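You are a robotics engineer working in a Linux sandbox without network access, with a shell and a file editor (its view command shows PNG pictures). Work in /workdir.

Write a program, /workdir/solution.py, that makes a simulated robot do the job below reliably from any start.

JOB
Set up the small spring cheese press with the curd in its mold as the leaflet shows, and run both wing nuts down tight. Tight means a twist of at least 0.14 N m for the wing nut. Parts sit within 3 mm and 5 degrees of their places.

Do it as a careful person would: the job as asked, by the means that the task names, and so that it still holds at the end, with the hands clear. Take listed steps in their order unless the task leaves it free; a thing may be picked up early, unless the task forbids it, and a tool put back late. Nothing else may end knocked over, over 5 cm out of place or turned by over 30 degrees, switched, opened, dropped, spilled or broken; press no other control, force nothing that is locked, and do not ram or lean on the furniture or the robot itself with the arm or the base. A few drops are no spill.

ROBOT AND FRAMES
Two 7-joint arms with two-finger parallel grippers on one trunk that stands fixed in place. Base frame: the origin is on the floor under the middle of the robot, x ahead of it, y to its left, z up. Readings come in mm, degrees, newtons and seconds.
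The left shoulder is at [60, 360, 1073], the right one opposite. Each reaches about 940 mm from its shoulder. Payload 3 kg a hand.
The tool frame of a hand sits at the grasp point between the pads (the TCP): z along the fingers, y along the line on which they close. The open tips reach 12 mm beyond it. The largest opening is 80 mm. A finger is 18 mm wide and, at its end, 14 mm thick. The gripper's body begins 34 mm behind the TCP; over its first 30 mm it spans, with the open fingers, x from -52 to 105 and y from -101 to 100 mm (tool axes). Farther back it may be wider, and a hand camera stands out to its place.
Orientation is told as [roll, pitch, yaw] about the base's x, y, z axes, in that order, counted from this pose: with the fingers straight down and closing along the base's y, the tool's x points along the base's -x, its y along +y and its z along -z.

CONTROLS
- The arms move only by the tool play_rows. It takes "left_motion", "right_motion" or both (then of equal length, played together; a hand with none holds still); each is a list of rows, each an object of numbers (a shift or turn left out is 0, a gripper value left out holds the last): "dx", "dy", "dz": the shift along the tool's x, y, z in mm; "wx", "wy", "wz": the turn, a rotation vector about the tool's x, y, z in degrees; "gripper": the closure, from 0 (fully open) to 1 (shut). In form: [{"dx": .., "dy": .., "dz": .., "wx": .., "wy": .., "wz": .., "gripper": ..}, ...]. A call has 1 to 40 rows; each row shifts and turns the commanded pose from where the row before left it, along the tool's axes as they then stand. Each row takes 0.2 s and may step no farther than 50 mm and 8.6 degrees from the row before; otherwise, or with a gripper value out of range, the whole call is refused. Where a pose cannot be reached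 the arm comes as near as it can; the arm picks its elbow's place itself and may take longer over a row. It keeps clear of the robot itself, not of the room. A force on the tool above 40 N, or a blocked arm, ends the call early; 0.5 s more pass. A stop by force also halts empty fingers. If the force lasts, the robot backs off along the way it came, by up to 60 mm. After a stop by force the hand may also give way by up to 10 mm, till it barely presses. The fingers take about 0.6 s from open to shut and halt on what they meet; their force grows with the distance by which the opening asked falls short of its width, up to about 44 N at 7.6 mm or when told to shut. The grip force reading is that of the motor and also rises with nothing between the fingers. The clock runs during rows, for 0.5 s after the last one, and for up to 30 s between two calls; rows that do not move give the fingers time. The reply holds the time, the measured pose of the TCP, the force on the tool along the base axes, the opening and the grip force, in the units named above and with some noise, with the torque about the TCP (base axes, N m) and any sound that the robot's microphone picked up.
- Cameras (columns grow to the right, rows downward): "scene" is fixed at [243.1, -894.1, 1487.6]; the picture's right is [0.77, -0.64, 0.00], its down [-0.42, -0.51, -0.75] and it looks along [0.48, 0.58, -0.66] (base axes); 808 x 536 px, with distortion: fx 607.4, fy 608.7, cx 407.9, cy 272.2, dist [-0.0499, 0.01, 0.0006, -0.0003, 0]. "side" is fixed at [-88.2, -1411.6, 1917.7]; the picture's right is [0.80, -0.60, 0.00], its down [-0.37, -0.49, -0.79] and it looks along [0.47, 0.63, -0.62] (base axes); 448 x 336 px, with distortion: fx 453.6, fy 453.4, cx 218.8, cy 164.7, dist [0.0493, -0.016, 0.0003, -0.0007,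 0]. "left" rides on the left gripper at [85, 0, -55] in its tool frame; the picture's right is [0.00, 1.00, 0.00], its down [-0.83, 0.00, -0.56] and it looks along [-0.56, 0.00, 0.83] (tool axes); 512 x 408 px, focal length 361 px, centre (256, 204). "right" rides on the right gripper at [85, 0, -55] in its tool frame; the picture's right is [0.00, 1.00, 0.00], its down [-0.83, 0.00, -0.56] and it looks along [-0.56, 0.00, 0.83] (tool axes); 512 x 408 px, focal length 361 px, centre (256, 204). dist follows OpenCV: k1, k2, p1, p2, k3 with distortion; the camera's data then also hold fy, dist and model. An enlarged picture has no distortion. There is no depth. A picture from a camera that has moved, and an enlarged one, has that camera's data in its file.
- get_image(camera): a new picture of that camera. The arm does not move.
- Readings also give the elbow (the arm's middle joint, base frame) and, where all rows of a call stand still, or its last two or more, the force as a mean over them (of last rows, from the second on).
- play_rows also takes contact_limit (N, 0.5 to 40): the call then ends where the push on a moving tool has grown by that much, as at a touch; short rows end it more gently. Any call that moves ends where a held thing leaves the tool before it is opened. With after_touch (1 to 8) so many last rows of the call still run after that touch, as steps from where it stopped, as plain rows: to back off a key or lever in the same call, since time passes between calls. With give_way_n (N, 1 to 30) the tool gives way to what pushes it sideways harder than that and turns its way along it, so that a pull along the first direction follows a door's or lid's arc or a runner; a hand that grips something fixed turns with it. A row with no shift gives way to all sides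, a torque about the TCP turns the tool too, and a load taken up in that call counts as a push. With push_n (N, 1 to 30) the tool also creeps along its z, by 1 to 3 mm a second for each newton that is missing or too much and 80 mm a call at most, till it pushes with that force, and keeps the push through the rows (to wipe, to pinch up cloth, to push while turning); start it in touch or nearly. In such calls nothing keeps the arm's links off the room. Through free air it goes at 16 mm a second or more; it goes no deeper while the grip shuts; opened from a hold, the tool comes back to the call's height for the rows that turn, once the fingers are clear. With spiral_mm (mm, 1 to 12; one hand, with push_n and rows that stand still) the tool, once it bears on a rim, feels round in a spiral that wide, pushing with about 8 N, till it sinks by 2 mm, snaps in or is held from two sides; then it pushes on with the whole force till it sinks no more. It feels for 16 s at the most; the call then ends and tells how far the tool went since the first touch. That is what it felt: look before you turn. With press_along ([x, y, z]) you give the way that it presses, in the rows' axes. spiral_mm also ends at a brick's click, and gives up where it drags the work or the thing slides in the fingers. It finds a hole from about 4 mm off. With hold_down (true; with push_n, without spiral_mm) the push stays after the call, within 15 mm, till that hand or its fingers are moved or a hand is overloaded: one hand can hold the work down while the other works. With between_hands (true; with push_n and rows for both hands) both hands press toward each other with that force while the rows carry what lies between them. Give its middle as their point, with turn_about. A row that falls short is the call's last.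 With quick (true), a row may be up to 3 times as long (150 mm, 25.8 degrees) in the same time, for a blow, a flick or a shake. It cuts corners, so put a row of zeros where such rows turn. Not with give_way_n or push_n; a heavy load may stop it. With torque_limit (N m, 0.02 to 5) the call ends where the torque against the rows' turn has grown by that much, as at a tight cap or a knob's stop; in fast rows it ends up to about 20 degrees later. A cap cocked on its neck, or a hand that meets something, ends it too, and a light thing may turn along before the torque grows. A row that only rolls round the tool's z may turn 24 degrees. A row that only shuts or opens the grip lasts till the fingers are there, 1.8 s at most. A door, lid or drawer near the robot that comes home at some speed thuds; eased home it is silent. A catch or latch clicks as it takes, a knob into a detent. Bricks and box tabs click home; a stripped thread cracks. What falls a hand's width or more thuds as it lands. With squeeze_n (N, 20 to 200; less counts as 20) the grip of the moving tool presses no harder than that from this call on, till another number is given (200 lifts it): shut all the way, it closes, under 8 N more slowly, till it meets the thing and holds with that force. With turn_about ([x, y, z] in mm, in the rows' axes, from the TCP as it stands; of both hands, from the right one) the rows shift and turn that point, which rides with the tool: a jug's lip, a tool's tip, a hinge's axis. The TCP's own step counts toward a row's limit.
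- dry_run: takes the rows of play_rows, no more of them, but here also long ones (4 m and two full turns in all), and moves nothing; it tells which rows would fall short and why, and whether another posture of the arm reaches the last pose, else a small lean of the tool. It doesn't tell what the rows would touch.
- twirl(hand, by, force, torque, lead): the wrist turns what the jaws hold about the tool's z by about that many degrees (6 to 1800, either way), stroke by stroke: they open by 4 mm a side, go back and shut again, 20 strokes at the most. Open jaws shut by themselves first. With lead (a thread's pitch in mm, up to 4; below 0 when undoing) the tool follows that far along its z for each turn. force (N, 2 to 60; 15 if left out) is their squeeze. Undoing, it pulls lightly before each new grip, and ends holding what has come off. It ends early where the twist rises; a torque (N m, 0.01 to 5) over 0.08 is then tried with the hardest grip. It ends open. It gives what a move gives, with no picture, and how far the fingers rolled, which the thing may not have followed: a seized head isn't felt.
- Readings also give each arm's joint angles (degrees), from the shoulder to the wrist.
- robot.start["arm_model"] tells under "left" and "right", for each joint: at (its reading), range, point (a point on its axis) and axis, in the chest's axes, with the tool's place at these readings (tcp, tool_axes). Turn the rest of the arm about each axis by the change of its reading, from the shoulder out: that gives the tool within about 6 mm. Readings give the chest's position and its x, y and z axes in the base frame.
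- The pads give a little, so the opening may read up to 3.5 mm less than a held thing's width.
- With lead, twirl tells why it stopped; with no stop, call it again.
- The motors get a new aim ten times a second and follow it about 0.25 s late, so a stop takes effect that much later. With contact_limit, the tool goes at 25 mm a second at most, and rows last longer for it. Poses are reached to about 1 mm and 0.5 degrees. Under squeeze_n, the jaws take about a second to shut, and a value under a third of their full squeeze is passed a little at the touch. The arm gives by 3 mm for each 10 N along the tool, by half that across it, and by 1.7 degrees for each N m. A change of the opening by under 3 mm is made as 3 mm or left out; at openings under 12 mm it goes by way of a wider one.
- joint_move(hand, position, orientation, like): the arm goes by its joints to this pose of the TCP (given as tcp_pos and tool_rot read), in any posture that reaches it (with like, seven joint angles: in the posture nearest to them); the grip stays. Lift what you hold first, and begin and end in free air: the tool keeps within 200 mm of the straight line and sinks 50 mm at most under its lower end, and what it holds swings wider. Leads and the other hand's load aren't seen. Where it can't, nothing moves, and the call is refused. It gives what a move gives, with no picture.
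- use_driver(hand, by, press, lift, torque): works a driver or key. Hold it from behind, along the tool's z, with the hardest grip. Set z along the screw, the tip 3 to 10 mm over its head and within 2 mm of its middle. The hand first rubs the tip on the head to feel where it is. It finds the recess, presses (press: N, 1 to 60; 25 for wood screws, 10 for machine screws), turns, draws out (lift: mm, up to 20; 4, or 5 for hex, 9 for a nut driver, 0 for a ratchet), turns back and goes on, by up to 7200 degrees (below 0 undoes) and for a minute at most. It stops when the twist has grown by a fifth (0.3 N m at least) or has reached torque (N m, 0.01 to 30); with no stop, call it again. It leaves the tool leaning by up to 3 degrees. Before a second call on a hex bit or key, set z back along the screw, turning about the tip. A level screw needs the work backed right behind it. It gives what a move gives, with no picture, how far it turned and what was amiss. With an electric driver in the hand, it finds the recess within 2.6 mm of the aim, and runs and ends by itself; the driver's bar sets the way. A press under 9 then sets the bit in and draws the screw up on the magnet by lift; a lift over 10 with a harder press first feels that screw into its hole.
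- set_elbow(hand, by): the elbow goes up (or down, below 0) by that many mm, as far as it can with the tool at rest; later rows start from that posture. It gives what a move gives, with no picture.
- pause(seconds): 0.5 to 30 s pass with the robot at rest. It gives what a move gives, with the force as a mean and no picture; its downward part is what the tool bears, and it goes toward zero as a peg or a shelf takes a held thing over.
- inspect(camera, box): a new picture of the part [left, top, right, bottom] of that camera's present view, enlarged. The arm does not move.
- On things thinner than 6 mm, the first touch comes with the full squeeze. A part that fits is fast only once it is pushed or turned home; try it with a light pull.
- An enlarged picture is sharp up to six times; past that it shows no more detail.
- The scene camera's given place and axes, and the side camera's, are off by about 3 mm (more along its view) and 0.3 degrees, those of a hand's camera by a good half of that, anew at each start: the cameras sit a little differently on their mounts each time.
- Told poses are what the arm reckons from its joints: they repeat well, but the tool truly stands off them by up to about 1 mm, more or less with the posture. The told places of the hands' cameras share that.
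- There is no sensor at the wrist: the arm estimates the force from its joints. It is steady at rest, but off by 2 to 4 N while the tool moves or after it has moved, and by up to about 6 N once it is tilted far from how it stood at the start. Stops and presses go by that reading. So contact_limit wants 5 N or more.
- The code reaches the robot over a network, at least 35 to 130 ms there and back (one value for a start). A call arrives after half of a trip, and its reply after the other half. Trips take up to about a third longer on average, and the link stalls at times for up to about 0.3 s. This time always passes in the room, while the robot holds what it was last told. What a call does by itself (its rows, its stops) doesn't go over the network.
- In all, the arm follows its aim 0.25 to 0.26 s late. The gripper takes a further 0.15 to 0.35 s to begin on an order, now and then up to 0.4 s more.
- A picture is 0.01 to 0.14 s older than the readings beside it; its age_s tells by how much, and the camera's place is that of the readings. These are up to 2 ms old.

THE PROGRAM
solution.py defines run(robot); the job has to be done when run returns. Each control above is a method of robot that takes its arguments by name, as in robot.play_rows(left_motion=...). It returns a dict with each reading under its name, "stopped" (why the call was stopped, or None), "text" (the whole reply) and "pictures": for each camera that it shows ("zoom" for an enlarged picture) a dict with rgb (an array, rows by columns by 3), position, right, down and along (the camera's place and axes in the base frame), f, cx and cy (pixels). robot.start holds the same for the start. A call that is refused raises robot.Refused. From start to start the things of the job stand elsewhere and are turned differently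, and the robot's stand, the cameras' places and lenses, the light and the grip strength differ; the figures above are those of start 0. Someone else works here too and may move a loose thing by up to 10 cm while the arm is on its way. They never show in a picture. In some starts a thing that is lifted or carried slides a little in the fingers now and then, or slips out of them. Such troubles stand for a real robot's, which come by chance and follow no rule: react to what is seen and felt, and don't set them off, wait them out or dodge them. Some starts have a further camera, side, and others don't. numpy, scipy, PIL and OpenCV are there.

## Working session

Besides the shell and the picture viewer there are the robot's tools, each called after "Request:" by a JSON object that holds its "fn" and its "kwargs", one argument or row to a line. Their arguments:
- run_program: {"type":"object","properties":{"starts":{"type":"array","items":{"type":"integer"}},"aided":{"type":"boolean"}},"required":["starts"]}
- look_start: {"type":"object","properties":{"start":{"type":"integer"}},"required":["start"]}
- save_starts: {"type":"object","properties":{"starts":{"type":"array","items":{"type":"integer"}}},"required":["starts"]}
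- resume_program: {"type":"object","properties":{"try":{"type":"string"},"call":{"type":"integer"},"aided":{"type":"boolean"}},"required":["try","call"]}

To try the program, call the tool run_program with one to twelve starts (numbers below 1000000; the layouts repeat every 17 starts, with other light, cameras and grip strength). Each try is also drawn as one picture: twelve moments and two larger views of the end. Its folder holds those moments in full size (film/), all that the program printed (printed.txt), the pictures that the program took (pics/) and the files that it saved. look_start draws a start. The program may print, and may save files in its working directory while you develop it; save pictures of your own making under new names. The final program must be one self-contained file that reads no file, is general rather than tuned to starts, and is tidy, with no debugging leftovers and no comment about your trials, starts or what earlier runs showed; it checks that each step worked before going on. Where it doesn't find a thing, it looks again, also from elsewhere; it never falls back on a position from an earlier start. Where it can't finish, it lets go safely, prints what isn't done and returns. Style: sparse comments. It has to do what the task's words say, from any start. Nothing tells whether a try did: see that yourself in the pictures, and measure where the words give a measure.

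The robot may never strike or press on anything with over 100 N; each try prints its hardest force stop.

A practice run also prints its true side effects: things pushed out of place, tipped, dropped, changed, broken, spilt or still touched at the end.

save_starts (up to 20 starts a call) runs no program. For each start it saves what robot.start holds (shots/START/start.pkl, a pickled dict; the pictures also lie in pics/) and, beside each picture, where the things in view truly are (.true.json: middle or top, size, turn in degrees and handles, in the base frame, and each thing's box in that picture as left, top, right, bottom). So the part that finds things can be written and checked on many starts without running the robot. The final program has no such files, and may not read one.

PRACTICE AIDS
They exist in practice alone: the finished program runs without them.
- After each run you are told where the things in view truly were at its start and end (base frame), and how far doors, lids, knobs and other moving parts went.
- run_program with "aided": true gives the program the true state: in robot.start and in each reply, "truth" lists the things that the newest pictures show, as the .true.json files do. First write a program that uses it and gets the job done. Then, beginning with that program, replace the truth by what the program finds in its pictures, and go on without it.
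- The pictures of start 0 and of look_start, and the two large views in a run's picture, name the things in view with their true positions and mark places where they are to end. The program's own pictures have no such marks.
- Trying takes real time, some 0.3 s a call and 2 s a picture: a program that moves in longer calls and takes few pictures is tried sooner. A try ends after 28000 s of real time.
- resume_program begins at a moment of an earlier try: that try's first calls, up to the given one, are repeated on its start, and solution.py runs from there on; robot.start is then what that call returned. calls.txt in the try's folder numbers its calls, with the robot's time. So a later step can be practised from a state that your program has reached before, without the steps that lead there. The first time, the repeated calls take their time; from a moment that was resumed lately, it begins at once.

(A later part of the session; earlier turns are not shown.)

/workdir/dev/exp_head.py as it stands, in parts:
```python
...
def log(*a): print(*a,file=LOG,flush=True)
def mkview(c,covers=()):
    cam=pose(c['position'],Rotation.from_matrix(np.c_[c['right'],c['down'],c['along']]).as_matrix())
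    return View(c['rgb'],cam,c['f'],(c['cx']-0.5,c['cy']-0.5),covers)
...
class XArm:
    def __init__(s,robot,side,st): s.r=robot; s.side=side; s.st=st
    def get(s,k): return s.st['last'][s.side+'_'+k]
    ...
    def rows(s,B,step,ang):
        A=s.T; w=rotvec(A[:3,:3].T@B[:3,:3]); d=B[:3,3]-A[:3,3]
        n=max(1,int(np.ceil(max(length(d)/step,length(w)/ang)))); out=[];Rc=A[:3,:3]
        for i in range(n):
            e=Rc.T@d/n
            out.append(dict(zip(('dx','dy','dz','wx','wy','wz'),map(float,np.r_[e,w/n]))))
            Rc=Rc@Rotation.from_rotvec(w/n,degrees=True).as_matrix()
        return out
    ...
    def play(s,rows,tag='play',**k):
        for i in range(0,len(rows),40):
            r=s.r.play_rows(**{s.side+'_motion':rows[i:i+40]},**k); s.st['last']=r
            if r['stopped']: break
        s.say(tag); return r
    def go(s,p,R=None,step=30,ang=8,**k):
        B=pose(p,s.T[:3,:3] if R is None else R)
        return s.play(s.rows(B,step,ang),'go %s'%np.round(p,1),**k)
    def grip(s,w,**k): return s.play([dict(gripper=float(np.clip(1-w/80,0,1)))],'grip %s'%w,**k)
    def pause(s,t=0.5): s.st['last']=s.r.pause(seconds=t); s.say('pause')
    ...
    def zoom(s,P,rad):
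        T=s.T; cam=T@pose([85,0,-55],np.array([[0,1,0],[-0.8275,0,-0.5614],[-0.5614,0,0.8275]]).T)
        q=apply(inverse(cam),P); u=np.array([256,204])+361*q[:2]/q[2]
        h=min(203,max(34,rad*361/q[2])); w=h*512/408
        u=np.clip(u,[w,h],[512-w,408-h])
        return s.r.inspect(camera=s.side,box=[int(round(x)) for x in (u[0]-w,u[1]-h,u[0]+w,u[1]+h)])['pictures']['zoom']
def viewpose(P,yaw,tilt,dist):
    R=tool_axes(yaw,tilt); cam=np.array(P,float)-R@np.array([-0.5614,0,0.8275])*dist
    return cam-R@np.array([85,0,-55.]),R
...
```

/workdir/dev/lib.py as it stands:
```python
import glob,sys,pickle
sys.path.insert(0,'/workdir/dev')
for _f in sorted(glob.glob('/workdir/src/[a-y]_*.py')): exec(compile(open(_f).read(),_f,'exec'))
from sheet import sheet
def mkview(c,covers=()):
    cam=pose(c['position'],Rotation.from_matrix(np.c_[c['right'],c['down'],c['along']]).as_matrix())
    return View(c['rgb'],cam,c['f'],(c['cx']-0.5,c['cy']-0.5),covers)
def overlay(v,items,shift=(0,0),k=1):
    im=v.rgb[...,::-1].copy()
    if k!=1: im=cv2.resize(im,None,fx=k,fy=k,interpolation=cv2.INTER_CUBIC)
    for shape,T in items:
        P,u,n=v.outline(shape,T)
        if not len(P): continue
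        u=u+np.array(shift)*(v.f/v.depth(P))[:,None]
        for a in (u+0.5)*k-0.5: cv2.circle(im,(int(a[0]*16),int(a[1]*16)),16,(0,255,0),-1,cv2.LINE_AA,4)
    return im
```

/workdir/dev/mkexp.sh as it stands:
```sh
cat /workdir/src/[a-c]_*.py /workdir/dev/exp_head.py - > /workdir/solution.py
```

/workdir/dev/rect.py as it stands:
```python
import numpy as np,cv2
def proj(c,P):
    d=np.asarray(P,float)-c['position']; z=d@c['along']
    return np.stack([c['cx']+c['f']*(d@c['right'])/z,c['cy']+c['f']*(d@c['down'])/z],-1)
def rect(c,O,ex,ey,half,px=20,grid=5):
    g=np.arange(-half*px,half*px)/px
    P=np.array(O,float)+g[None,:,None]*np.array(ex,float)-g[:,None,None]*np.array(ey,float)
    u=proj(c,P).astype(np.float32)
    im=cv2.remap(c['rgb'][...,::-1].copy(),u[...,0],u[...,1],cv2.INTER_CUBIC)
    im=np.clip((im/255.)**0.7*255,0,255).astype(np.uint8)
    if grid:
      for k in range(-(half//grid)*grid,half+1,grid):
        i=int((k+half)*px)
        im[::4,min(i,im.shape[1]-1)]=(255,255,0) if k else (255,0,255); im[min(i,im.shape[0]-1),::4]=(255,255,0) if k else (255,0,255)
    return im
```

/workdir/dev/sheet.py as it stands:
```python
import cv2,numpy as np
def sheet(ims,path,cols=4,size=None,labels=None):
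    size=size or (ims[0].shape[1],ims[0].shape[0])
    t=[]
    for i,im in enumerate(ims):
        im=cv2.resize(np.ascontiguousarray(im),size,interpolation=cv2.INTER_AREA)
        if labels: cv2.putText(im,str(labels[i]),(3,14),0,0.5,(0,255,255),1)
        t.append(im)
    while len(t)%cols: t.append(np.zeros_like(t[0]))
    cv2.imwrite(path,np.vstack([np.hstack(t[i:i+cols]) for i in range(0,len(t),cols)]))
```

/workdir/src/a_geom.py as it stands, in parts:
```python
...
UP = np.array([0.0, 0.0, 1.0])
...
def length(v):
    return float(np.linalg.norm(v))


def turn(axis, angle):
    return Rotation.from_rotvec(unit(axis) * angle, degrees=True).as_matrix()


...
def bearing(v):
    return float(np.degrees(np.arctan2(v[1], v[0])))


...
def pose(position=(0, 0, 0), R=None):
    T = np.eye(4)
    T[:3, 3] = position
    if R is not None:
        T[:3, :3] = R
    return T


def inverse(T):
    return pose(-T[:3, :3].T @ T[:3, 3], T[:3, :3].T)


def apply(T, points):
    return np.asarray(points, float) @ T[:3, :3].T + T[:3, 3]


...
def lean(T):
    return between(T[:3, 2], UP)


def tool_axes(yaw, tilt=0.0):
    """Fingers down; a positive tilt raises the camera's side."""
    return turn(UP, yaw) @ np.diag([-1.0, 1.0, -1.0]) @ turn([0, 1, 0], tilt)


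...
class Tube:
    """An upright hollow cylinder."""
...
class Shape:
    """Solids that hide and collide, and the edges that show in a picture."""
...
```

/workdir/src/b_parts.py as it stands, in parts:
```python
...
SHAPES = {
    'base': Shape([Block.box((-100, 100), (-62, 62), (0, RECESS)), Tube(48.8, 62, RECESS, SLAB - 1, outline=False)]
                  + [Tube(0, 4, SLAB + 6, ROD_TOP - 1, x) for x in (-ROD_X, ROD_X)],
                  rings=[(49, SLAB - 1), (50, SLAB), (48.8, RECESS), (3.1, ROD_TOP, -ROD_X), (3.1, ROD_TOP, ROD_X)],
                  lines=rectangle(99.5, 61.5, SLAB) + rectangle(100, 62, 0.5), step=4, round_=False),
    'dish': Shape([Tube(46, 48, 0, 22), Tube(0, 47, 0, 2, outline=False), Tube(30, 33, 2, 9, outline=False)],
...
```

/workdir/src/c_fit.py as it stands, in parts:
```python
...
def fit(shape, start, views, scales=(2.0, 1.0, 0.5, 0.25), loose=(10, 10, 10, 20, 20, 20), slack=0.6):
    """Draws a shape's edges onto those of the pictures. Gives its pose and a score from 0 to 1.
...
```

```bash
cd /workdir; cat $(ls -d runs/* | tail -1)/log.txt
```

```text
go [ 500  300 1060] left [500.0, 300.8, 1059.6] [-0.2, -0.1, 0.0] F [0.4, -0.3, 1.8] M [0.22, -0.06, -0.03] w 80.1 0.0 t 2.2  
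[[0.5, -0.1, 0.6, -0.2, -0.1, -0.4], [0.3, -0.2, 0.5], [-0.1, 0.2, -0.1], [-0.1, 0.3, -0.4], [-0.2, 0.2, -0.1], [-0.0, -0.3, 0.8]] [-0.5  0.  -1.6]
[[0.3, -0.4, 1.7, -0.0, 0.2, -0.2], [0.5, -0.3, -0.4], [-0.3, -0.2, 0.5], [-0.5, 0.7, 0.1], [0.6, 0.2, 0.2], [0.9, -0.3, -0.7]] [-0.9  0.3 -1.2]
[[0.8, -0.1, 1.3, 0.1, -0.2, 0.2], [-0.3, -0.0, 0.0], [-0.3, 0.1, 0.1], [0.7, -0.1, 0.2], [-0.3, -0.1, 0.2], [-0.0, -0.2, -0.4]] [-0.8  0.3 -1.4]
[[-0.1, 0.1, 1.4, 0.2, -0.2, -0.0], [0.8, -0.5, 0.3], [-0.4, 0.3, 0.1], [-0.4, 0.3, 0.2], [0.7, -0.0, -0.9], [0.3, -0.4, -0.7]] [ 0.   0.3 -1.4]
[[0.3, -0.4, 1.4, 0.1, -0.2, -0.2], [-0.2, -0.4, 0.5], [0.4, 0.6, -0.9], [0.3, -0.4, 0.5], [-0.7, -0.2, 0.4], [-0.6, 0.4, 0.3]] [-0.2  0.1 -1.9]
[[0.1, -0.7, 1.7, 0.1, -0.3, -0.0], [-0.4, 0.8, 0.2], [0.5, -0.6, 0.2], [-0.5, -0.5, -0.6], [0.1, 0.6, 0.4], [0.0, 0.8, 0.3]] [ 0.3 -0.  -1.6]
[[0.4, -0.7, 1.5, -0.1, 0.0, -0.2], [-0.1, 0.6, 0.4], [-0.6, -0.5, -0.5], [0.7, 0.1, 0.3], [-0.2, 0.3, -0.5], [-0.3, 0.7, -0.4]] [ 0.  -0.1 -1.1]
[[0.3, -0.4, 1.4, 0.1, 0.2, -0.1], [0.2, -0.6, 0.5], [-0.4, 0.8, -0.5], [0.3, -0.9, -0.6], [-0.4, 0.6, 0.4], [-0.1, 0.5, 0.6]] [-0.1  0.7 -1.4]
0 [0.0, 0.0, 0.0, 1.4, 1.4, 1.4, 1.4, 1.4, 1.4, 1.4, 1.4, 1.4, 1.4, 0.4, 0.4, 0.4]
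1 [0.0, 0.1, 0.1, 0.1, 1.1, 1.1, 1.1, 1.1, 1.1, 1.1, 1.1, 1.1, 0.2, 0.3, 0.3, 0.3]
```

```bash
cd /workdir; python3 - <<'EOF'
s=open('dev/exp_head.py').read()
s=s.replace("def __init__(s,robot,side,st): s.r=robot; s.side=side; s.st=st","def __init__(s,robot,side,st): s.r=robot; s.side=side; s.st=st; s.C=s.T")
s=s.replace("A=s.T; w=rotvec","A=s.C; s.C=B; w=rotvec")
s=s.replace("B=pose(p,s.T[:3,:3] if R is None else R)","B=pose(p,s.C[:3,:3] if R is None else R)")
s=s.replace("            if r['stopped']: break\n","            if r['stopped']: break\n        if r['stopped'] or 'push_n' in k: s.C=s.T\n")
open('dev/exp_head.py','w').write(s)
EOF
sh dev/mkexp.sh <<'EOF'
def run(robot):
    st={'last':robot.start}
    L,A=XArm(robot,'left',st),XArm(robot,'right',st)
    L.go([500,300,1060],tool_axes(0))
    A.go([620,-385,950],tool_axes(84))
    vs=[]
    for tilt,d in ((0,170),(34,170)):
        A.go(*viewpose([620,-385,755],84,tilt,d)); vs.append(mkview(A.zoom([620,-385,755],26)))
    N,sc=fit(SHAPES['nut'],pose([620,-385,745],turn(UP,84)),vs); log('nut',N[:3,3],bearing(N[:3,0]),lean(N),sc)
    R=tool_axes(bearing(N[:3,0]))
    A.grip(30); p=N[:3,3]+[0,0,14.5]
    A.go(p+[0,0,40],R); A.go(p,step=5,contact_limit=8); A.grip(0)
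    A.go(p+[0,0,40],step=8)
    A.go([650,-300,960]); A.pause()
    T=A.T; v=mkview(A.zoom(T[:3,3]-[0,0,4],24))
    H,sc=fit(SHAPES['nut'],pose(T[:3,3]-[0,0,14.5],N[:3,:3]),[v],loose=(2,2,1,5,5,5),scales=(1,.5,.25,.15)); held=inverse(T)@H
    log('held',held[:3,3].round(2),lean(H),sc)
    B=pose([797,-135,745],turn(UP,21)); tip=apply(B,[-75,0,159.5])
    ROD=Shape([Tube(0,4,-28,-1)],rings=[(3.1,0)],step=0.7)
    R=tool_axes(200); vs=[]
    A.go([680,-220,980],tool_axes(140))
    for off in ([0,0,75],[0,0,26]):
        A.go(tip+off,R); A.pause(); vs.append(mkview(A.zoom(tip-[0,0,8],16)))
    Rt,sc=fit(ROD,pose(tip),vs,loose=(3,3,1,.1,.1,1),scales=(1.5,.8,.4,.2),slack=0.1); tip=Rt[:3,3]; log('tip',tip,sc)
    goal=tip-R@held[:3,3]
    A.go(goal+[0,0,4],step=4)
    for i in range(3):
        e=goal-A.T[:3,3]; e[2]=0
        if length(e)<0.45: break
        c=A.C[:3,3]+e
        A.go(c+[0,0,4],step=4); A.go(c,step=2)
    log('goal',goal)
    A.go(A.C[:3,3]-[0,0,10],step=1,contact_limit=6); A.pause()
    A.zoom(A.T[:3,3]-[0,0,10],24)
    for k in range(6):
        for j in range(2):
            A.play([dict(wz=10.0)]*9,'turn',push_n=5)
        A.grip(50)
        A.zoom(A.T[:3,3]-[0,0,10],24)
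        A.play([dict(wz=-20.0)]*9,'back')
        A.grip(0)
    A.grip(50)
    A.go(A.T[:3,3]+[0,0,50],A.T[:3,:3])
EOF
```

```text
(no output)
```

Request:
{"fn": "run_program", "kwargs": {
  "starts": [14]
}}

```text
start 14: the program ran to its end; ended at 104 s after 67 calls; force stops 0; side effects: none; picture: runs/007_start14/film.png
truly, at the start (base frame, mm): spring press base middle [797.0, -135.0, 825.0], turned 21.0 degrees; whey dish middle [904.0, 112.0, 763.0], turned 129.0 degrees; cheese mold middle [762.0, 72.0, 787.0], turned 115.0 degrees; drained curd middle [923.0, -320.0, 766.0], turned -115.0 degrees; maple follower middle [820.0, -381.0, 773.0], turned -20.0 degrees; walnut pusher middle [910.0, -482.0, 760.0], turned 25.0 degrees; oak crossbar middle [755.0, -415.0, 774.0], turned -90.0 degrees; spring cup middle [658.0, 168.0, 762.0], turned -116.0 degrees; press spring middle [630.0, 260.0, 759.0], turned -40.0 degrees; wide washer middle [685.0, 105.0, 766.0], turned -90.0 degrees; spring cup middle [705.0, -347.0, 762.0], turned 153.0 degrees; press spring middle [683.0, -558.0, 759.0], turned -63.0 degrees; wide washer middle [685.0, -445.0, 766.0], turned -90.0 degrees; wing nut middle [696.0, 51.0, 765.0], turned 89.0 degrees; wing nut middle [620.0, -385.0, 755.0], turned 84.0 degrees; cheese mold board middle [760.0, 135.0, 758.0], turned -90.0 degrees
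truly, at the end (base frame, mm): spring press base middle [801.0, -134.0, 825.0], turned 21.0 degrees; whey dish middle [904.0, 112.0, 763.0], turned 129.0 degrees; cheese mold middle [762.0, 72.0, 787.0], turned 115.0 degrees; drained curd middle [923.0, -320.0, 766.0], turned -115.0 degrees; maple follower middle [820.0, -381.0, 773.0], turned -20.0 degrees; walnut pusher middle [910.0, -482.0, 760.0], turned 25.0 degrees; oak crossbar middle [755.0, -415.0, 774.0], turned -90.0 degrees; spring cup middle [658.0, 168.0, 762.0], turned -116.0 degrees; press spring middle [630.0, 260.0, 759.0], turned -40.0 degrees; wide washer middle [685.0, 105.0, 766.0], turned -90.0 degrees; spring cup middle [705.0, -347.0, 762.0], turned 153.0 degrees; press spring middle [683.0, -558.0, 759.0], turned -63.0 degrees; wide washer middle [685.0, -445.0, 766.0], turned -90.0 degrees; wing nut middle [696.0, 51.0, 765.0], turned 89.0 degrees; wing nut middle [731.0, -161.0, 911.0], turned -137.0 degrees; curd board middle [760.0, -415.0, 758.0], turned -90.0 degrees
```

```bash
cd /workdir; R=$(ls -d runs/* | tail -1); cat $R/log.txt | sed 's/right //' | cut -c1-300; python3 - $R <<'EOF'
import sys; sys.path.insert(0,'dev')
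from lib import *
f=sorted(glob.glob(sys.argv[1]+'/pics/*zoom.png'))
sheet([cv2.imread(x) for x in f],'dev/v.png',4,(320,255))
EOF
```

```text
go [ 500  300 1060] left [499.6, 300.0, 1059.9] [-0.1, -0.2, 0.0] F [-1.5, -1.0, 2.4] M [0.28, -0.14, -0.05] w 80.0 0.2 t 2.1  
go [ 620 -385  950] [620.1, -384.8, 949.8] [0.1, 0.1, 84.2] F [0.8, 0.0, -0.2] M [-0.07, 0.0, 0.2] w 80.0 0.1 t 4.9  
go [ 618.9 -395.4  840.7] [618.4, -395.1, 841.8] [-0.1, 0.0, 83.9] F [0.5, -0.2, -0.7] M [0.1, 0.13, 0.09] w 80.0 0.0 t 6.3  
go [ 624.1 -346.   831.9] [623.9, -346.3, 832.3] [0.2, 34.1, 83.9] F [1.9, 1.5, -0.3] M [-0.28, 0.09, 0.1] w 80.0 0.1 t 7.9  
nut [ 619.04523321 -386.58991073  746.3824416 ] 83.9276536840667 0.5527005726918535 0.7266771110300134
grip 30 [624.2, -345.8, 832.6] [0.2, 34.1, 84.0] F [1.7, 1.9, -0.3] M [-0.24, 0.1, 0.0] w 30.2 0.1 t 9.6  
go [ 619.  -386.6  800.9] [619.0, -385.3, 801.1] [0.0, 0.3, 84.0] F [0.3, 0.9, -0.1] M [-0.09, -0.02, 0.13] w 30.2 0.1 t 11.9  
go [ 619.  -386.6  760.9] [618.8, -385.4, 768.8] [0.0, 0.3, 83.9] F [0.9, -0.1, -0.2] M [-0.06, 0.18, 0.11] w 30.5 0.6 t 14.1 stopped in row 8 (right hand): the force on the tool changed by as much as was asked; the commanded pose now lies on the row's line, as far along as the tool got ["stopped in
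grip 0 [618.3, -386.8, 769.0] [0.0, 0.3, 83.9] F [0.3, 1.3, 0.8] M [-0.11, 0.15, 0.2] w 3.0 26.4 t 16.0  
go [ 619.  -386.6  800.9] [619.2, -387.9, 800.9] [0.1, -0.1, 84.0] F [2.0, 0.2, -0.5] M [0.0, 0.18, -0.01] w 3.0 26.4 t 17.6  
go [ 650 -300  960] [649.8, -301.4, 959.5] [0.2, -0.1, 83.9] F [1.8, 2.5, -0.3] M [-0.24, 0.09, 0.08] w 3.0 26.2 t 19.5  
pause [649.8, -301.6, 960.5] [0.1, -0.1, 83.9] F [1.7, 1.7, 0.7] M [-0.12, 0.25, 0.02] w 3.0 25.6 t 20.6  
held [-1.65 -0.22 14.68] 1.7487337213955105 0.30624982837115766
go [ 680 -220  980] [680.0, -222.2, 980.8] [-0.2, 0.0, 140.0] F [1.0, 0.4, -1.0] M [-0.05, 0.01, -0.04] w 3.0 25.8 t 22.8  
go [ 727.  -161.9  979.5] [727.0, -163.3, 979.7] [-0.2, 0.1, -160.0] F [1.2, 0.3, -0.6] M [-0.06, 0.1, 0.05] w 3.0 25.9 t 25.0  
pause [726.9, -163.3, 979.8] [-0.2, 0.1, -160.1] F [1.1, 0.4, -0.6] M [-0.06, 0.09, 0.06] w 3.0 25.9 t 26.0  
go [ 727.  -161.9  930.5] [727.0, -163.5, 930.2] [-0.2, 0.1, -160.1] F [1.6, 0.4, 0.0] M [-0.05, -0.02, 0.24] w 3.0 26.2 t 27.0  
pause [727.1, -163.6, 930.5] [-0.2, 0.1, -160.1] F [1.4, 0.5, -0.1] M [-0.09, -0.04, 0.19] w 3.0 25.7 t 28.1  
tip [ 727.52604048 -161.71569271  904.92091263] 0.624363159626908
go [ 729.2 -161.4  923.6] [728.2, -163.1, 927.5] [-0.2, 0.0, -160.1] F [-4.0, -1.4, 6.0] M [-0.06, 0.3, 0.28] w 3.0 25.9 t 29.1  
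go [ 730.1 -159.6  927.6] [728.6, -161.8, 927.9] [-0.2, -0.1, -160.2] F [-1.7, -2.3, 0.9] M [0.02, 0.27, 0.24] w 3.0 25.8 t 30.1  
go [ 730.1 -159.6  923.6] [728.6, -161.8, 927.6] [-0.2, 0.0, -160.1] F [-3.2, -2.5, 5.1] M [0.03, 0.27, 0.23] w 3.0 25.6 t 31.0  
go [ 730.7 -159.2  927.6] [729.3, -161.1, 927.6] [-0.2, 0.0, -160.1] F [-2.8, 0.0, 0.7] M [-0.16, -0.1, 0.07] w 3.0 26.1 t 32.0  
go [ 730.7 -159.2  923.6] [729.3, -161.1, 927.5] [-0.1, 0.0, -160.1] F [-4.8, -1.4, 6.2] M [-0.16, -0.04, 0.09] w 3.0 26.4 t 33.0  
goal [ 729.15352763 -161.36156087  919.5976259 ]
go [ 730.7 -159.2  913.6] [729.3, -161.0, 927.6] [-0.2, 0.1, -160.1] F [-3.0, -0.6, 1.3] M [-0.14, -0.13, 0.08] w 3.0 26.1 t 34.4 stopped in row 4 (right hand): the force on the tool changed by as much as was asked; the commanded pose now lies on the row's line, as far along as the tool got ["stoppe
pause [729.3, -161.0, 927.6] [-0.2, 0.1, -160.1] F [-3.0, -0.4, 1.6] M [-0.17, -0.13, 0.08] w 3.0 25.7 t 35.4  
turn [729.1, -160.9, 927.1] [-0.2, -0.2, 110.2] F [-3.5, -2.0, 4.3] M [-0.05, 0.26, 0.23] w 3.0 26.0 t 37.8  
turn [729.7, -160.1, 926.5] [0.3, -0.1, 20.3] F [-3.1, 2.4, 4.7] M [-0.16, -0.04, 0.19] w 3.0 25.8 t 40.2  
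grip 50 [729.8, -160.1, 926.5] [0.3, -0.3, 20.3] F [0.6, 1.5, 0.5] M [-0.18, 0.01, 0.19] w 50.0 0.0 t 41.8  
back [730.3, -161.7, 923.4] [0.0, -0.1, -159.4] F [1.7, -0.1, -0.1] M [0.03, 0.15, 0.1] w 50.0 0.0 t 44.2  
grip 0 [729.8, -161.1, 924.4] [0.0, -0.2, -159.9] F [-1.0, 0.1, 0.5] M [-0.06, 0.27, 0.24] w 15.8 26.2 t 45.5  
turn [730.2, -160.6, 923.9] [-0.1, 0.0, 110.2] F [-1.7, -1.0, 4.5] M [-0.03, 0.23, 0.17] w 15.8 26.0 t 47.9  
turn [730.5, -160.8, 923.5] [0.2, -0.3, 20.2] F [-1.2, -0.5, 4.0] M [-0.04, 0.07, 0.19] w 15.8 26.0 t 50.2  
grip 50 [730.5, -160.8, 923.5] [0.2, -0.2, 20.2] F [1.0, 0.6, 0.0] M [-0.02, 0.05, 0.2] w 49.8 0.1 t 52.0  
back [730.1, -160.7, 920.2] [-0.1, 0.3, -159.4] F [1.5, 0.4, -0.5] M [-0.08, 0.2, 0.03] w 49.8 0.2 t 54.4  
grip 0 [730.2, -161.0, 920.2] [-0.1, 0.3, -159.9] F [1.5, 0.7, 0.1] M [-0.05, 0.22, 0.11] w 16.0 26.1 t 56.1  
turn [730.2, -161.1, 919.8] [-0.1, -0.4, 109.9] F [-0.3, 0.9, 4.5] M [-0.03, 0.32, 0.18] w 16.0 25.8 t 58.4  
turn [729.8, -160.9, 919.5] [0.3, -0.4, 19.9] F [-0.8, 1.6, 4.8] M [-0.18, 0.31, 0.07] w 16.0 26.1 t 60.8  
grip 50 [729.8, -161.0, 919.5] [0.3, -0.4, 19.8] F [2.1, 1.9, 0.1] M [-0.17, 0.29, 0.07] w 50.0 0.0 t 62.4  
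back [730.5, -160.9, 916.9] [0.0, 0.0, -159.5] F [1.3, 0.9, 0.8] M [-0.16, 0.03, 0.07] w 50.0 0.0 t 64.8  
grip 0 [730.4, -160.8, 917.5] [0.0, 0.0, -159.7] F [2.6, -0.3, 0.8] M [-0.16, 0.11, 0.09] w 16.2 25.9 t 66.5  
turn [730.2, -161.2, 917.1] [-0.3, -0.2, 110.1] F [-0.9, -0.9, 5.1] M [-0.28, 0.22, 0.1] w 16.0 26.0 t 68.8  
turn [730.9, -160.6, 916.5] [0.4, -0.3, 20.2] F [0.9, -0.6, 4.3] M [-0.06, 0.1, 0.27] w 15.8 26.2 t 71.2  
grip 50 [730.9, -160.7, 916.4] [0.4, -0.4, 20.2] F [1.7, 0.5, -0.4] M [-0.06, 0.13, 0.28] w 49.8 0.0 t 72.8  
back [730.3, -161.1, 913.9] [0.0, 0.0, -159.7] F [0.8, 1.1, 0.5] M [-0.11, 0.21, 0.11] w 49.8 0.2 t 75.2  
grip 0 [730.2, -161.0, 913.9] [0.0, 0.0, -160.0] F [1.4, 1.5, 1.3] M [-0.08, 0.27, 0.1] w 15.8 25.9 t 76.5  
turn [730.1, -161.5, 913.5] [-0.4, -0.1, 110.0] F [-0.2, -1.7, 2.8] M [-0.16, 0.13, 0.22] w 15.2 26.3 t 78.9  
turn [729.9, -160.6, 913.1] [0.2, -0.3, 19.8] F [-0.7, 0.0, 4.7] M [-0.06, 0.08, 0.23] w 15.2 26.3 t 81.2  
grip 50 [730.0, -160.6, 913.1] [0.2, -0.2, 19.9] F [1.0, 1.3, 0.0] M [-0.06, 0.0, 0.22] w 50.2 0.1 t 83.2  
back [729.9, -161.2, 910.8] [-0.1, 0.4, -159.7] F [1.2, 0.9, 0.0] M [-0.1, 0.25, 0.13] w 50.2 0.1 t 85.6  
grip 0 [729.8, -161.0, 910.7] [-0.1, 0.3, -159.8] F [0.9, 1.4, -0.2] M [-0.31, 0.16, -0.03] w 15.5 26.2 t 87.2  
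turn [730.1, -160.5, 910.3] [-0.2, -0.2, 110.2] F [-2.1, 0.5, 2.4] M [-0.04, 0.05, 0.11] w 15.5 26.1 t 89.5  
turn [730.4, -160.7, 910.0] [0.3, -0.3, 20.0] F [-2.1, 2.2, 4.2] M [-0.31, -0.03, 0.13] w 15.5 25.8 t 92.0  
grip 50 [730.4, -160.7, 910.0] [0.3, -0.3, 20.0] F [0.4, 2.2, -0.4] M [-0.25, 0.01, 0.14] w 50.5 0.0 t 93.8  
back [729.6, -160.8, 906.5] [-0.1, 0.2, -159.5] F [1.2, 0.9, -0.7] M [-0.15, 0.13, 0.06] w 50.5 0.1 t 96.2  
grip 0 [729.6, -160.8, 906.4] [-0.1, 0.2, -159.8] F [1.4, 0.6, 0.1] M [-0.11, 0.18, 0.07] w 15.2 26.1 t 97.7  
grip 50 [730.0, -160.8, 906.5] [-0.1, 0.2, -159.8] F [1.6, 1.0, -0.1] M [0.0, 0.17, 0.17] w 50.2 0.1 t 98.9  
go [ 730.  -160.8  956.5] [730.3, -161.4, 953.1] [0.3, -0.5, 20.0] F [0.6, 1.7, 0.6] M [-0.08, 0.07, -0.05] w 50.2 0.1 t 104.0  
```

View /workdir/dev/v.png

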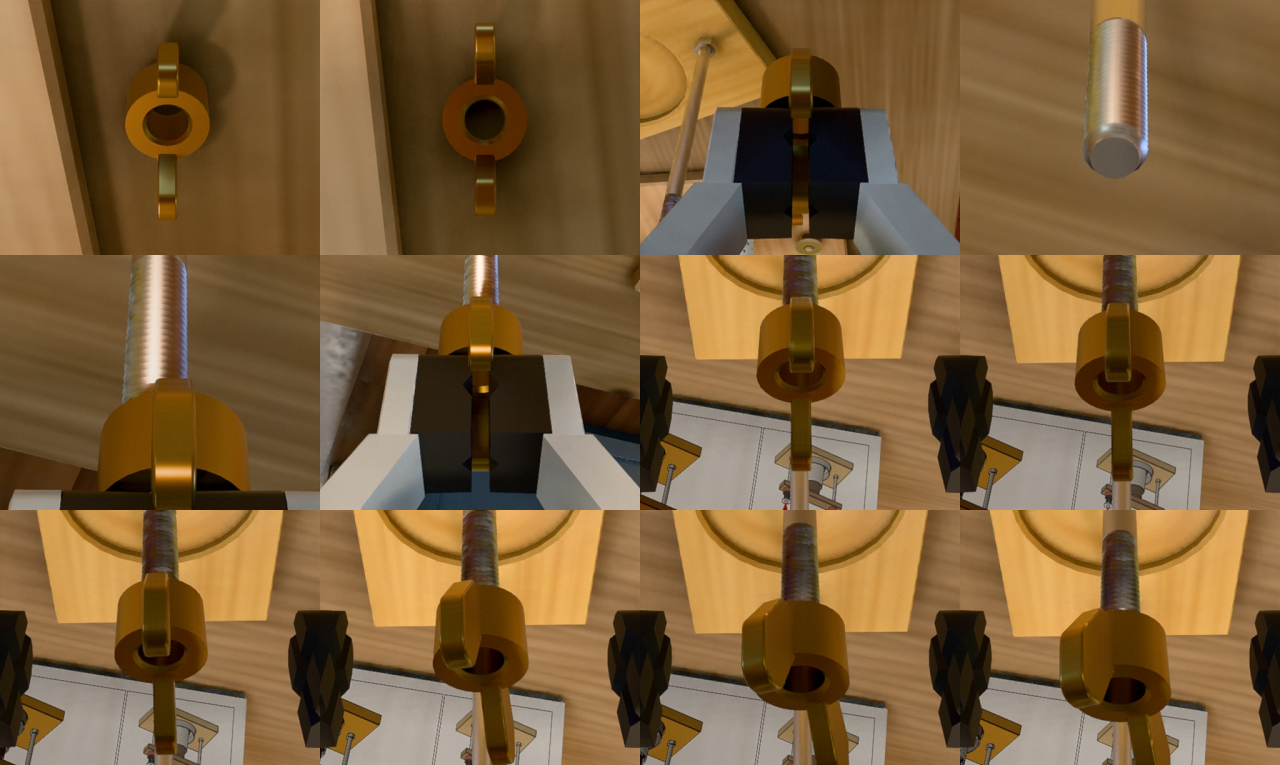

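```bash
cd /workdir; python3 - <<'EOF'
import sys; sys.path.insert(0,'dev')
from lib import *
from rect import rect
d=pickle.load(open('dev/fingers.pkl','rb'))
ims=[]
for i,y in ((0,-47),(1,47),(4,0),(6,0)):
    w,T,z=d[i]; z=dict(z); z['cx']-=.5; z['cy']-=.5
    z['rgb']=np.clip((z['rgb']/255.)**0.7*255,0,255).astype(np.uint8)
    im=rect(z,apply(T,[9,y-np.sign(y)*2,0]),T[:3,1],T[:3,2],28,12)
    ims.append(im[100:-100])
sheet(ims,'dev/v.png',2)
# hand outline from the scene zoom
import json
c=json.load(open('runs/003_start1/pics/011_zoom.json')); c={k:np.array(v) for k,v in c.items()}; c['rgb']=cv2.imread('runs/003_start1/pics/011_zoom.png')[...,::-1]
T=pose([619.9,-420.6,1000.7],tool_axes(140))
a=rect(c,apply(T,[0,0,-60]),T[:3,0],-T[:3,2],120,3,20)
c=json.load(open('runs/003_start1/pics/008_zoom.json')); c={k:np.array(v) for k,v in c.items()}; c['rgb']=cv2.imread('runs/003_start1/pics/008_zoom.png')[...,::-1]
T=pose([620.1,-420.5,1000],tool_axes(50))
b=rect(c,apply(T,[0,0,-60]),-T[:3,1],-T[:3,2],120,3,20)
cv2.imwrite('dev/v2.png',np.hstack([a,b])[100:640])
EOF
```

```text
(no output)
```

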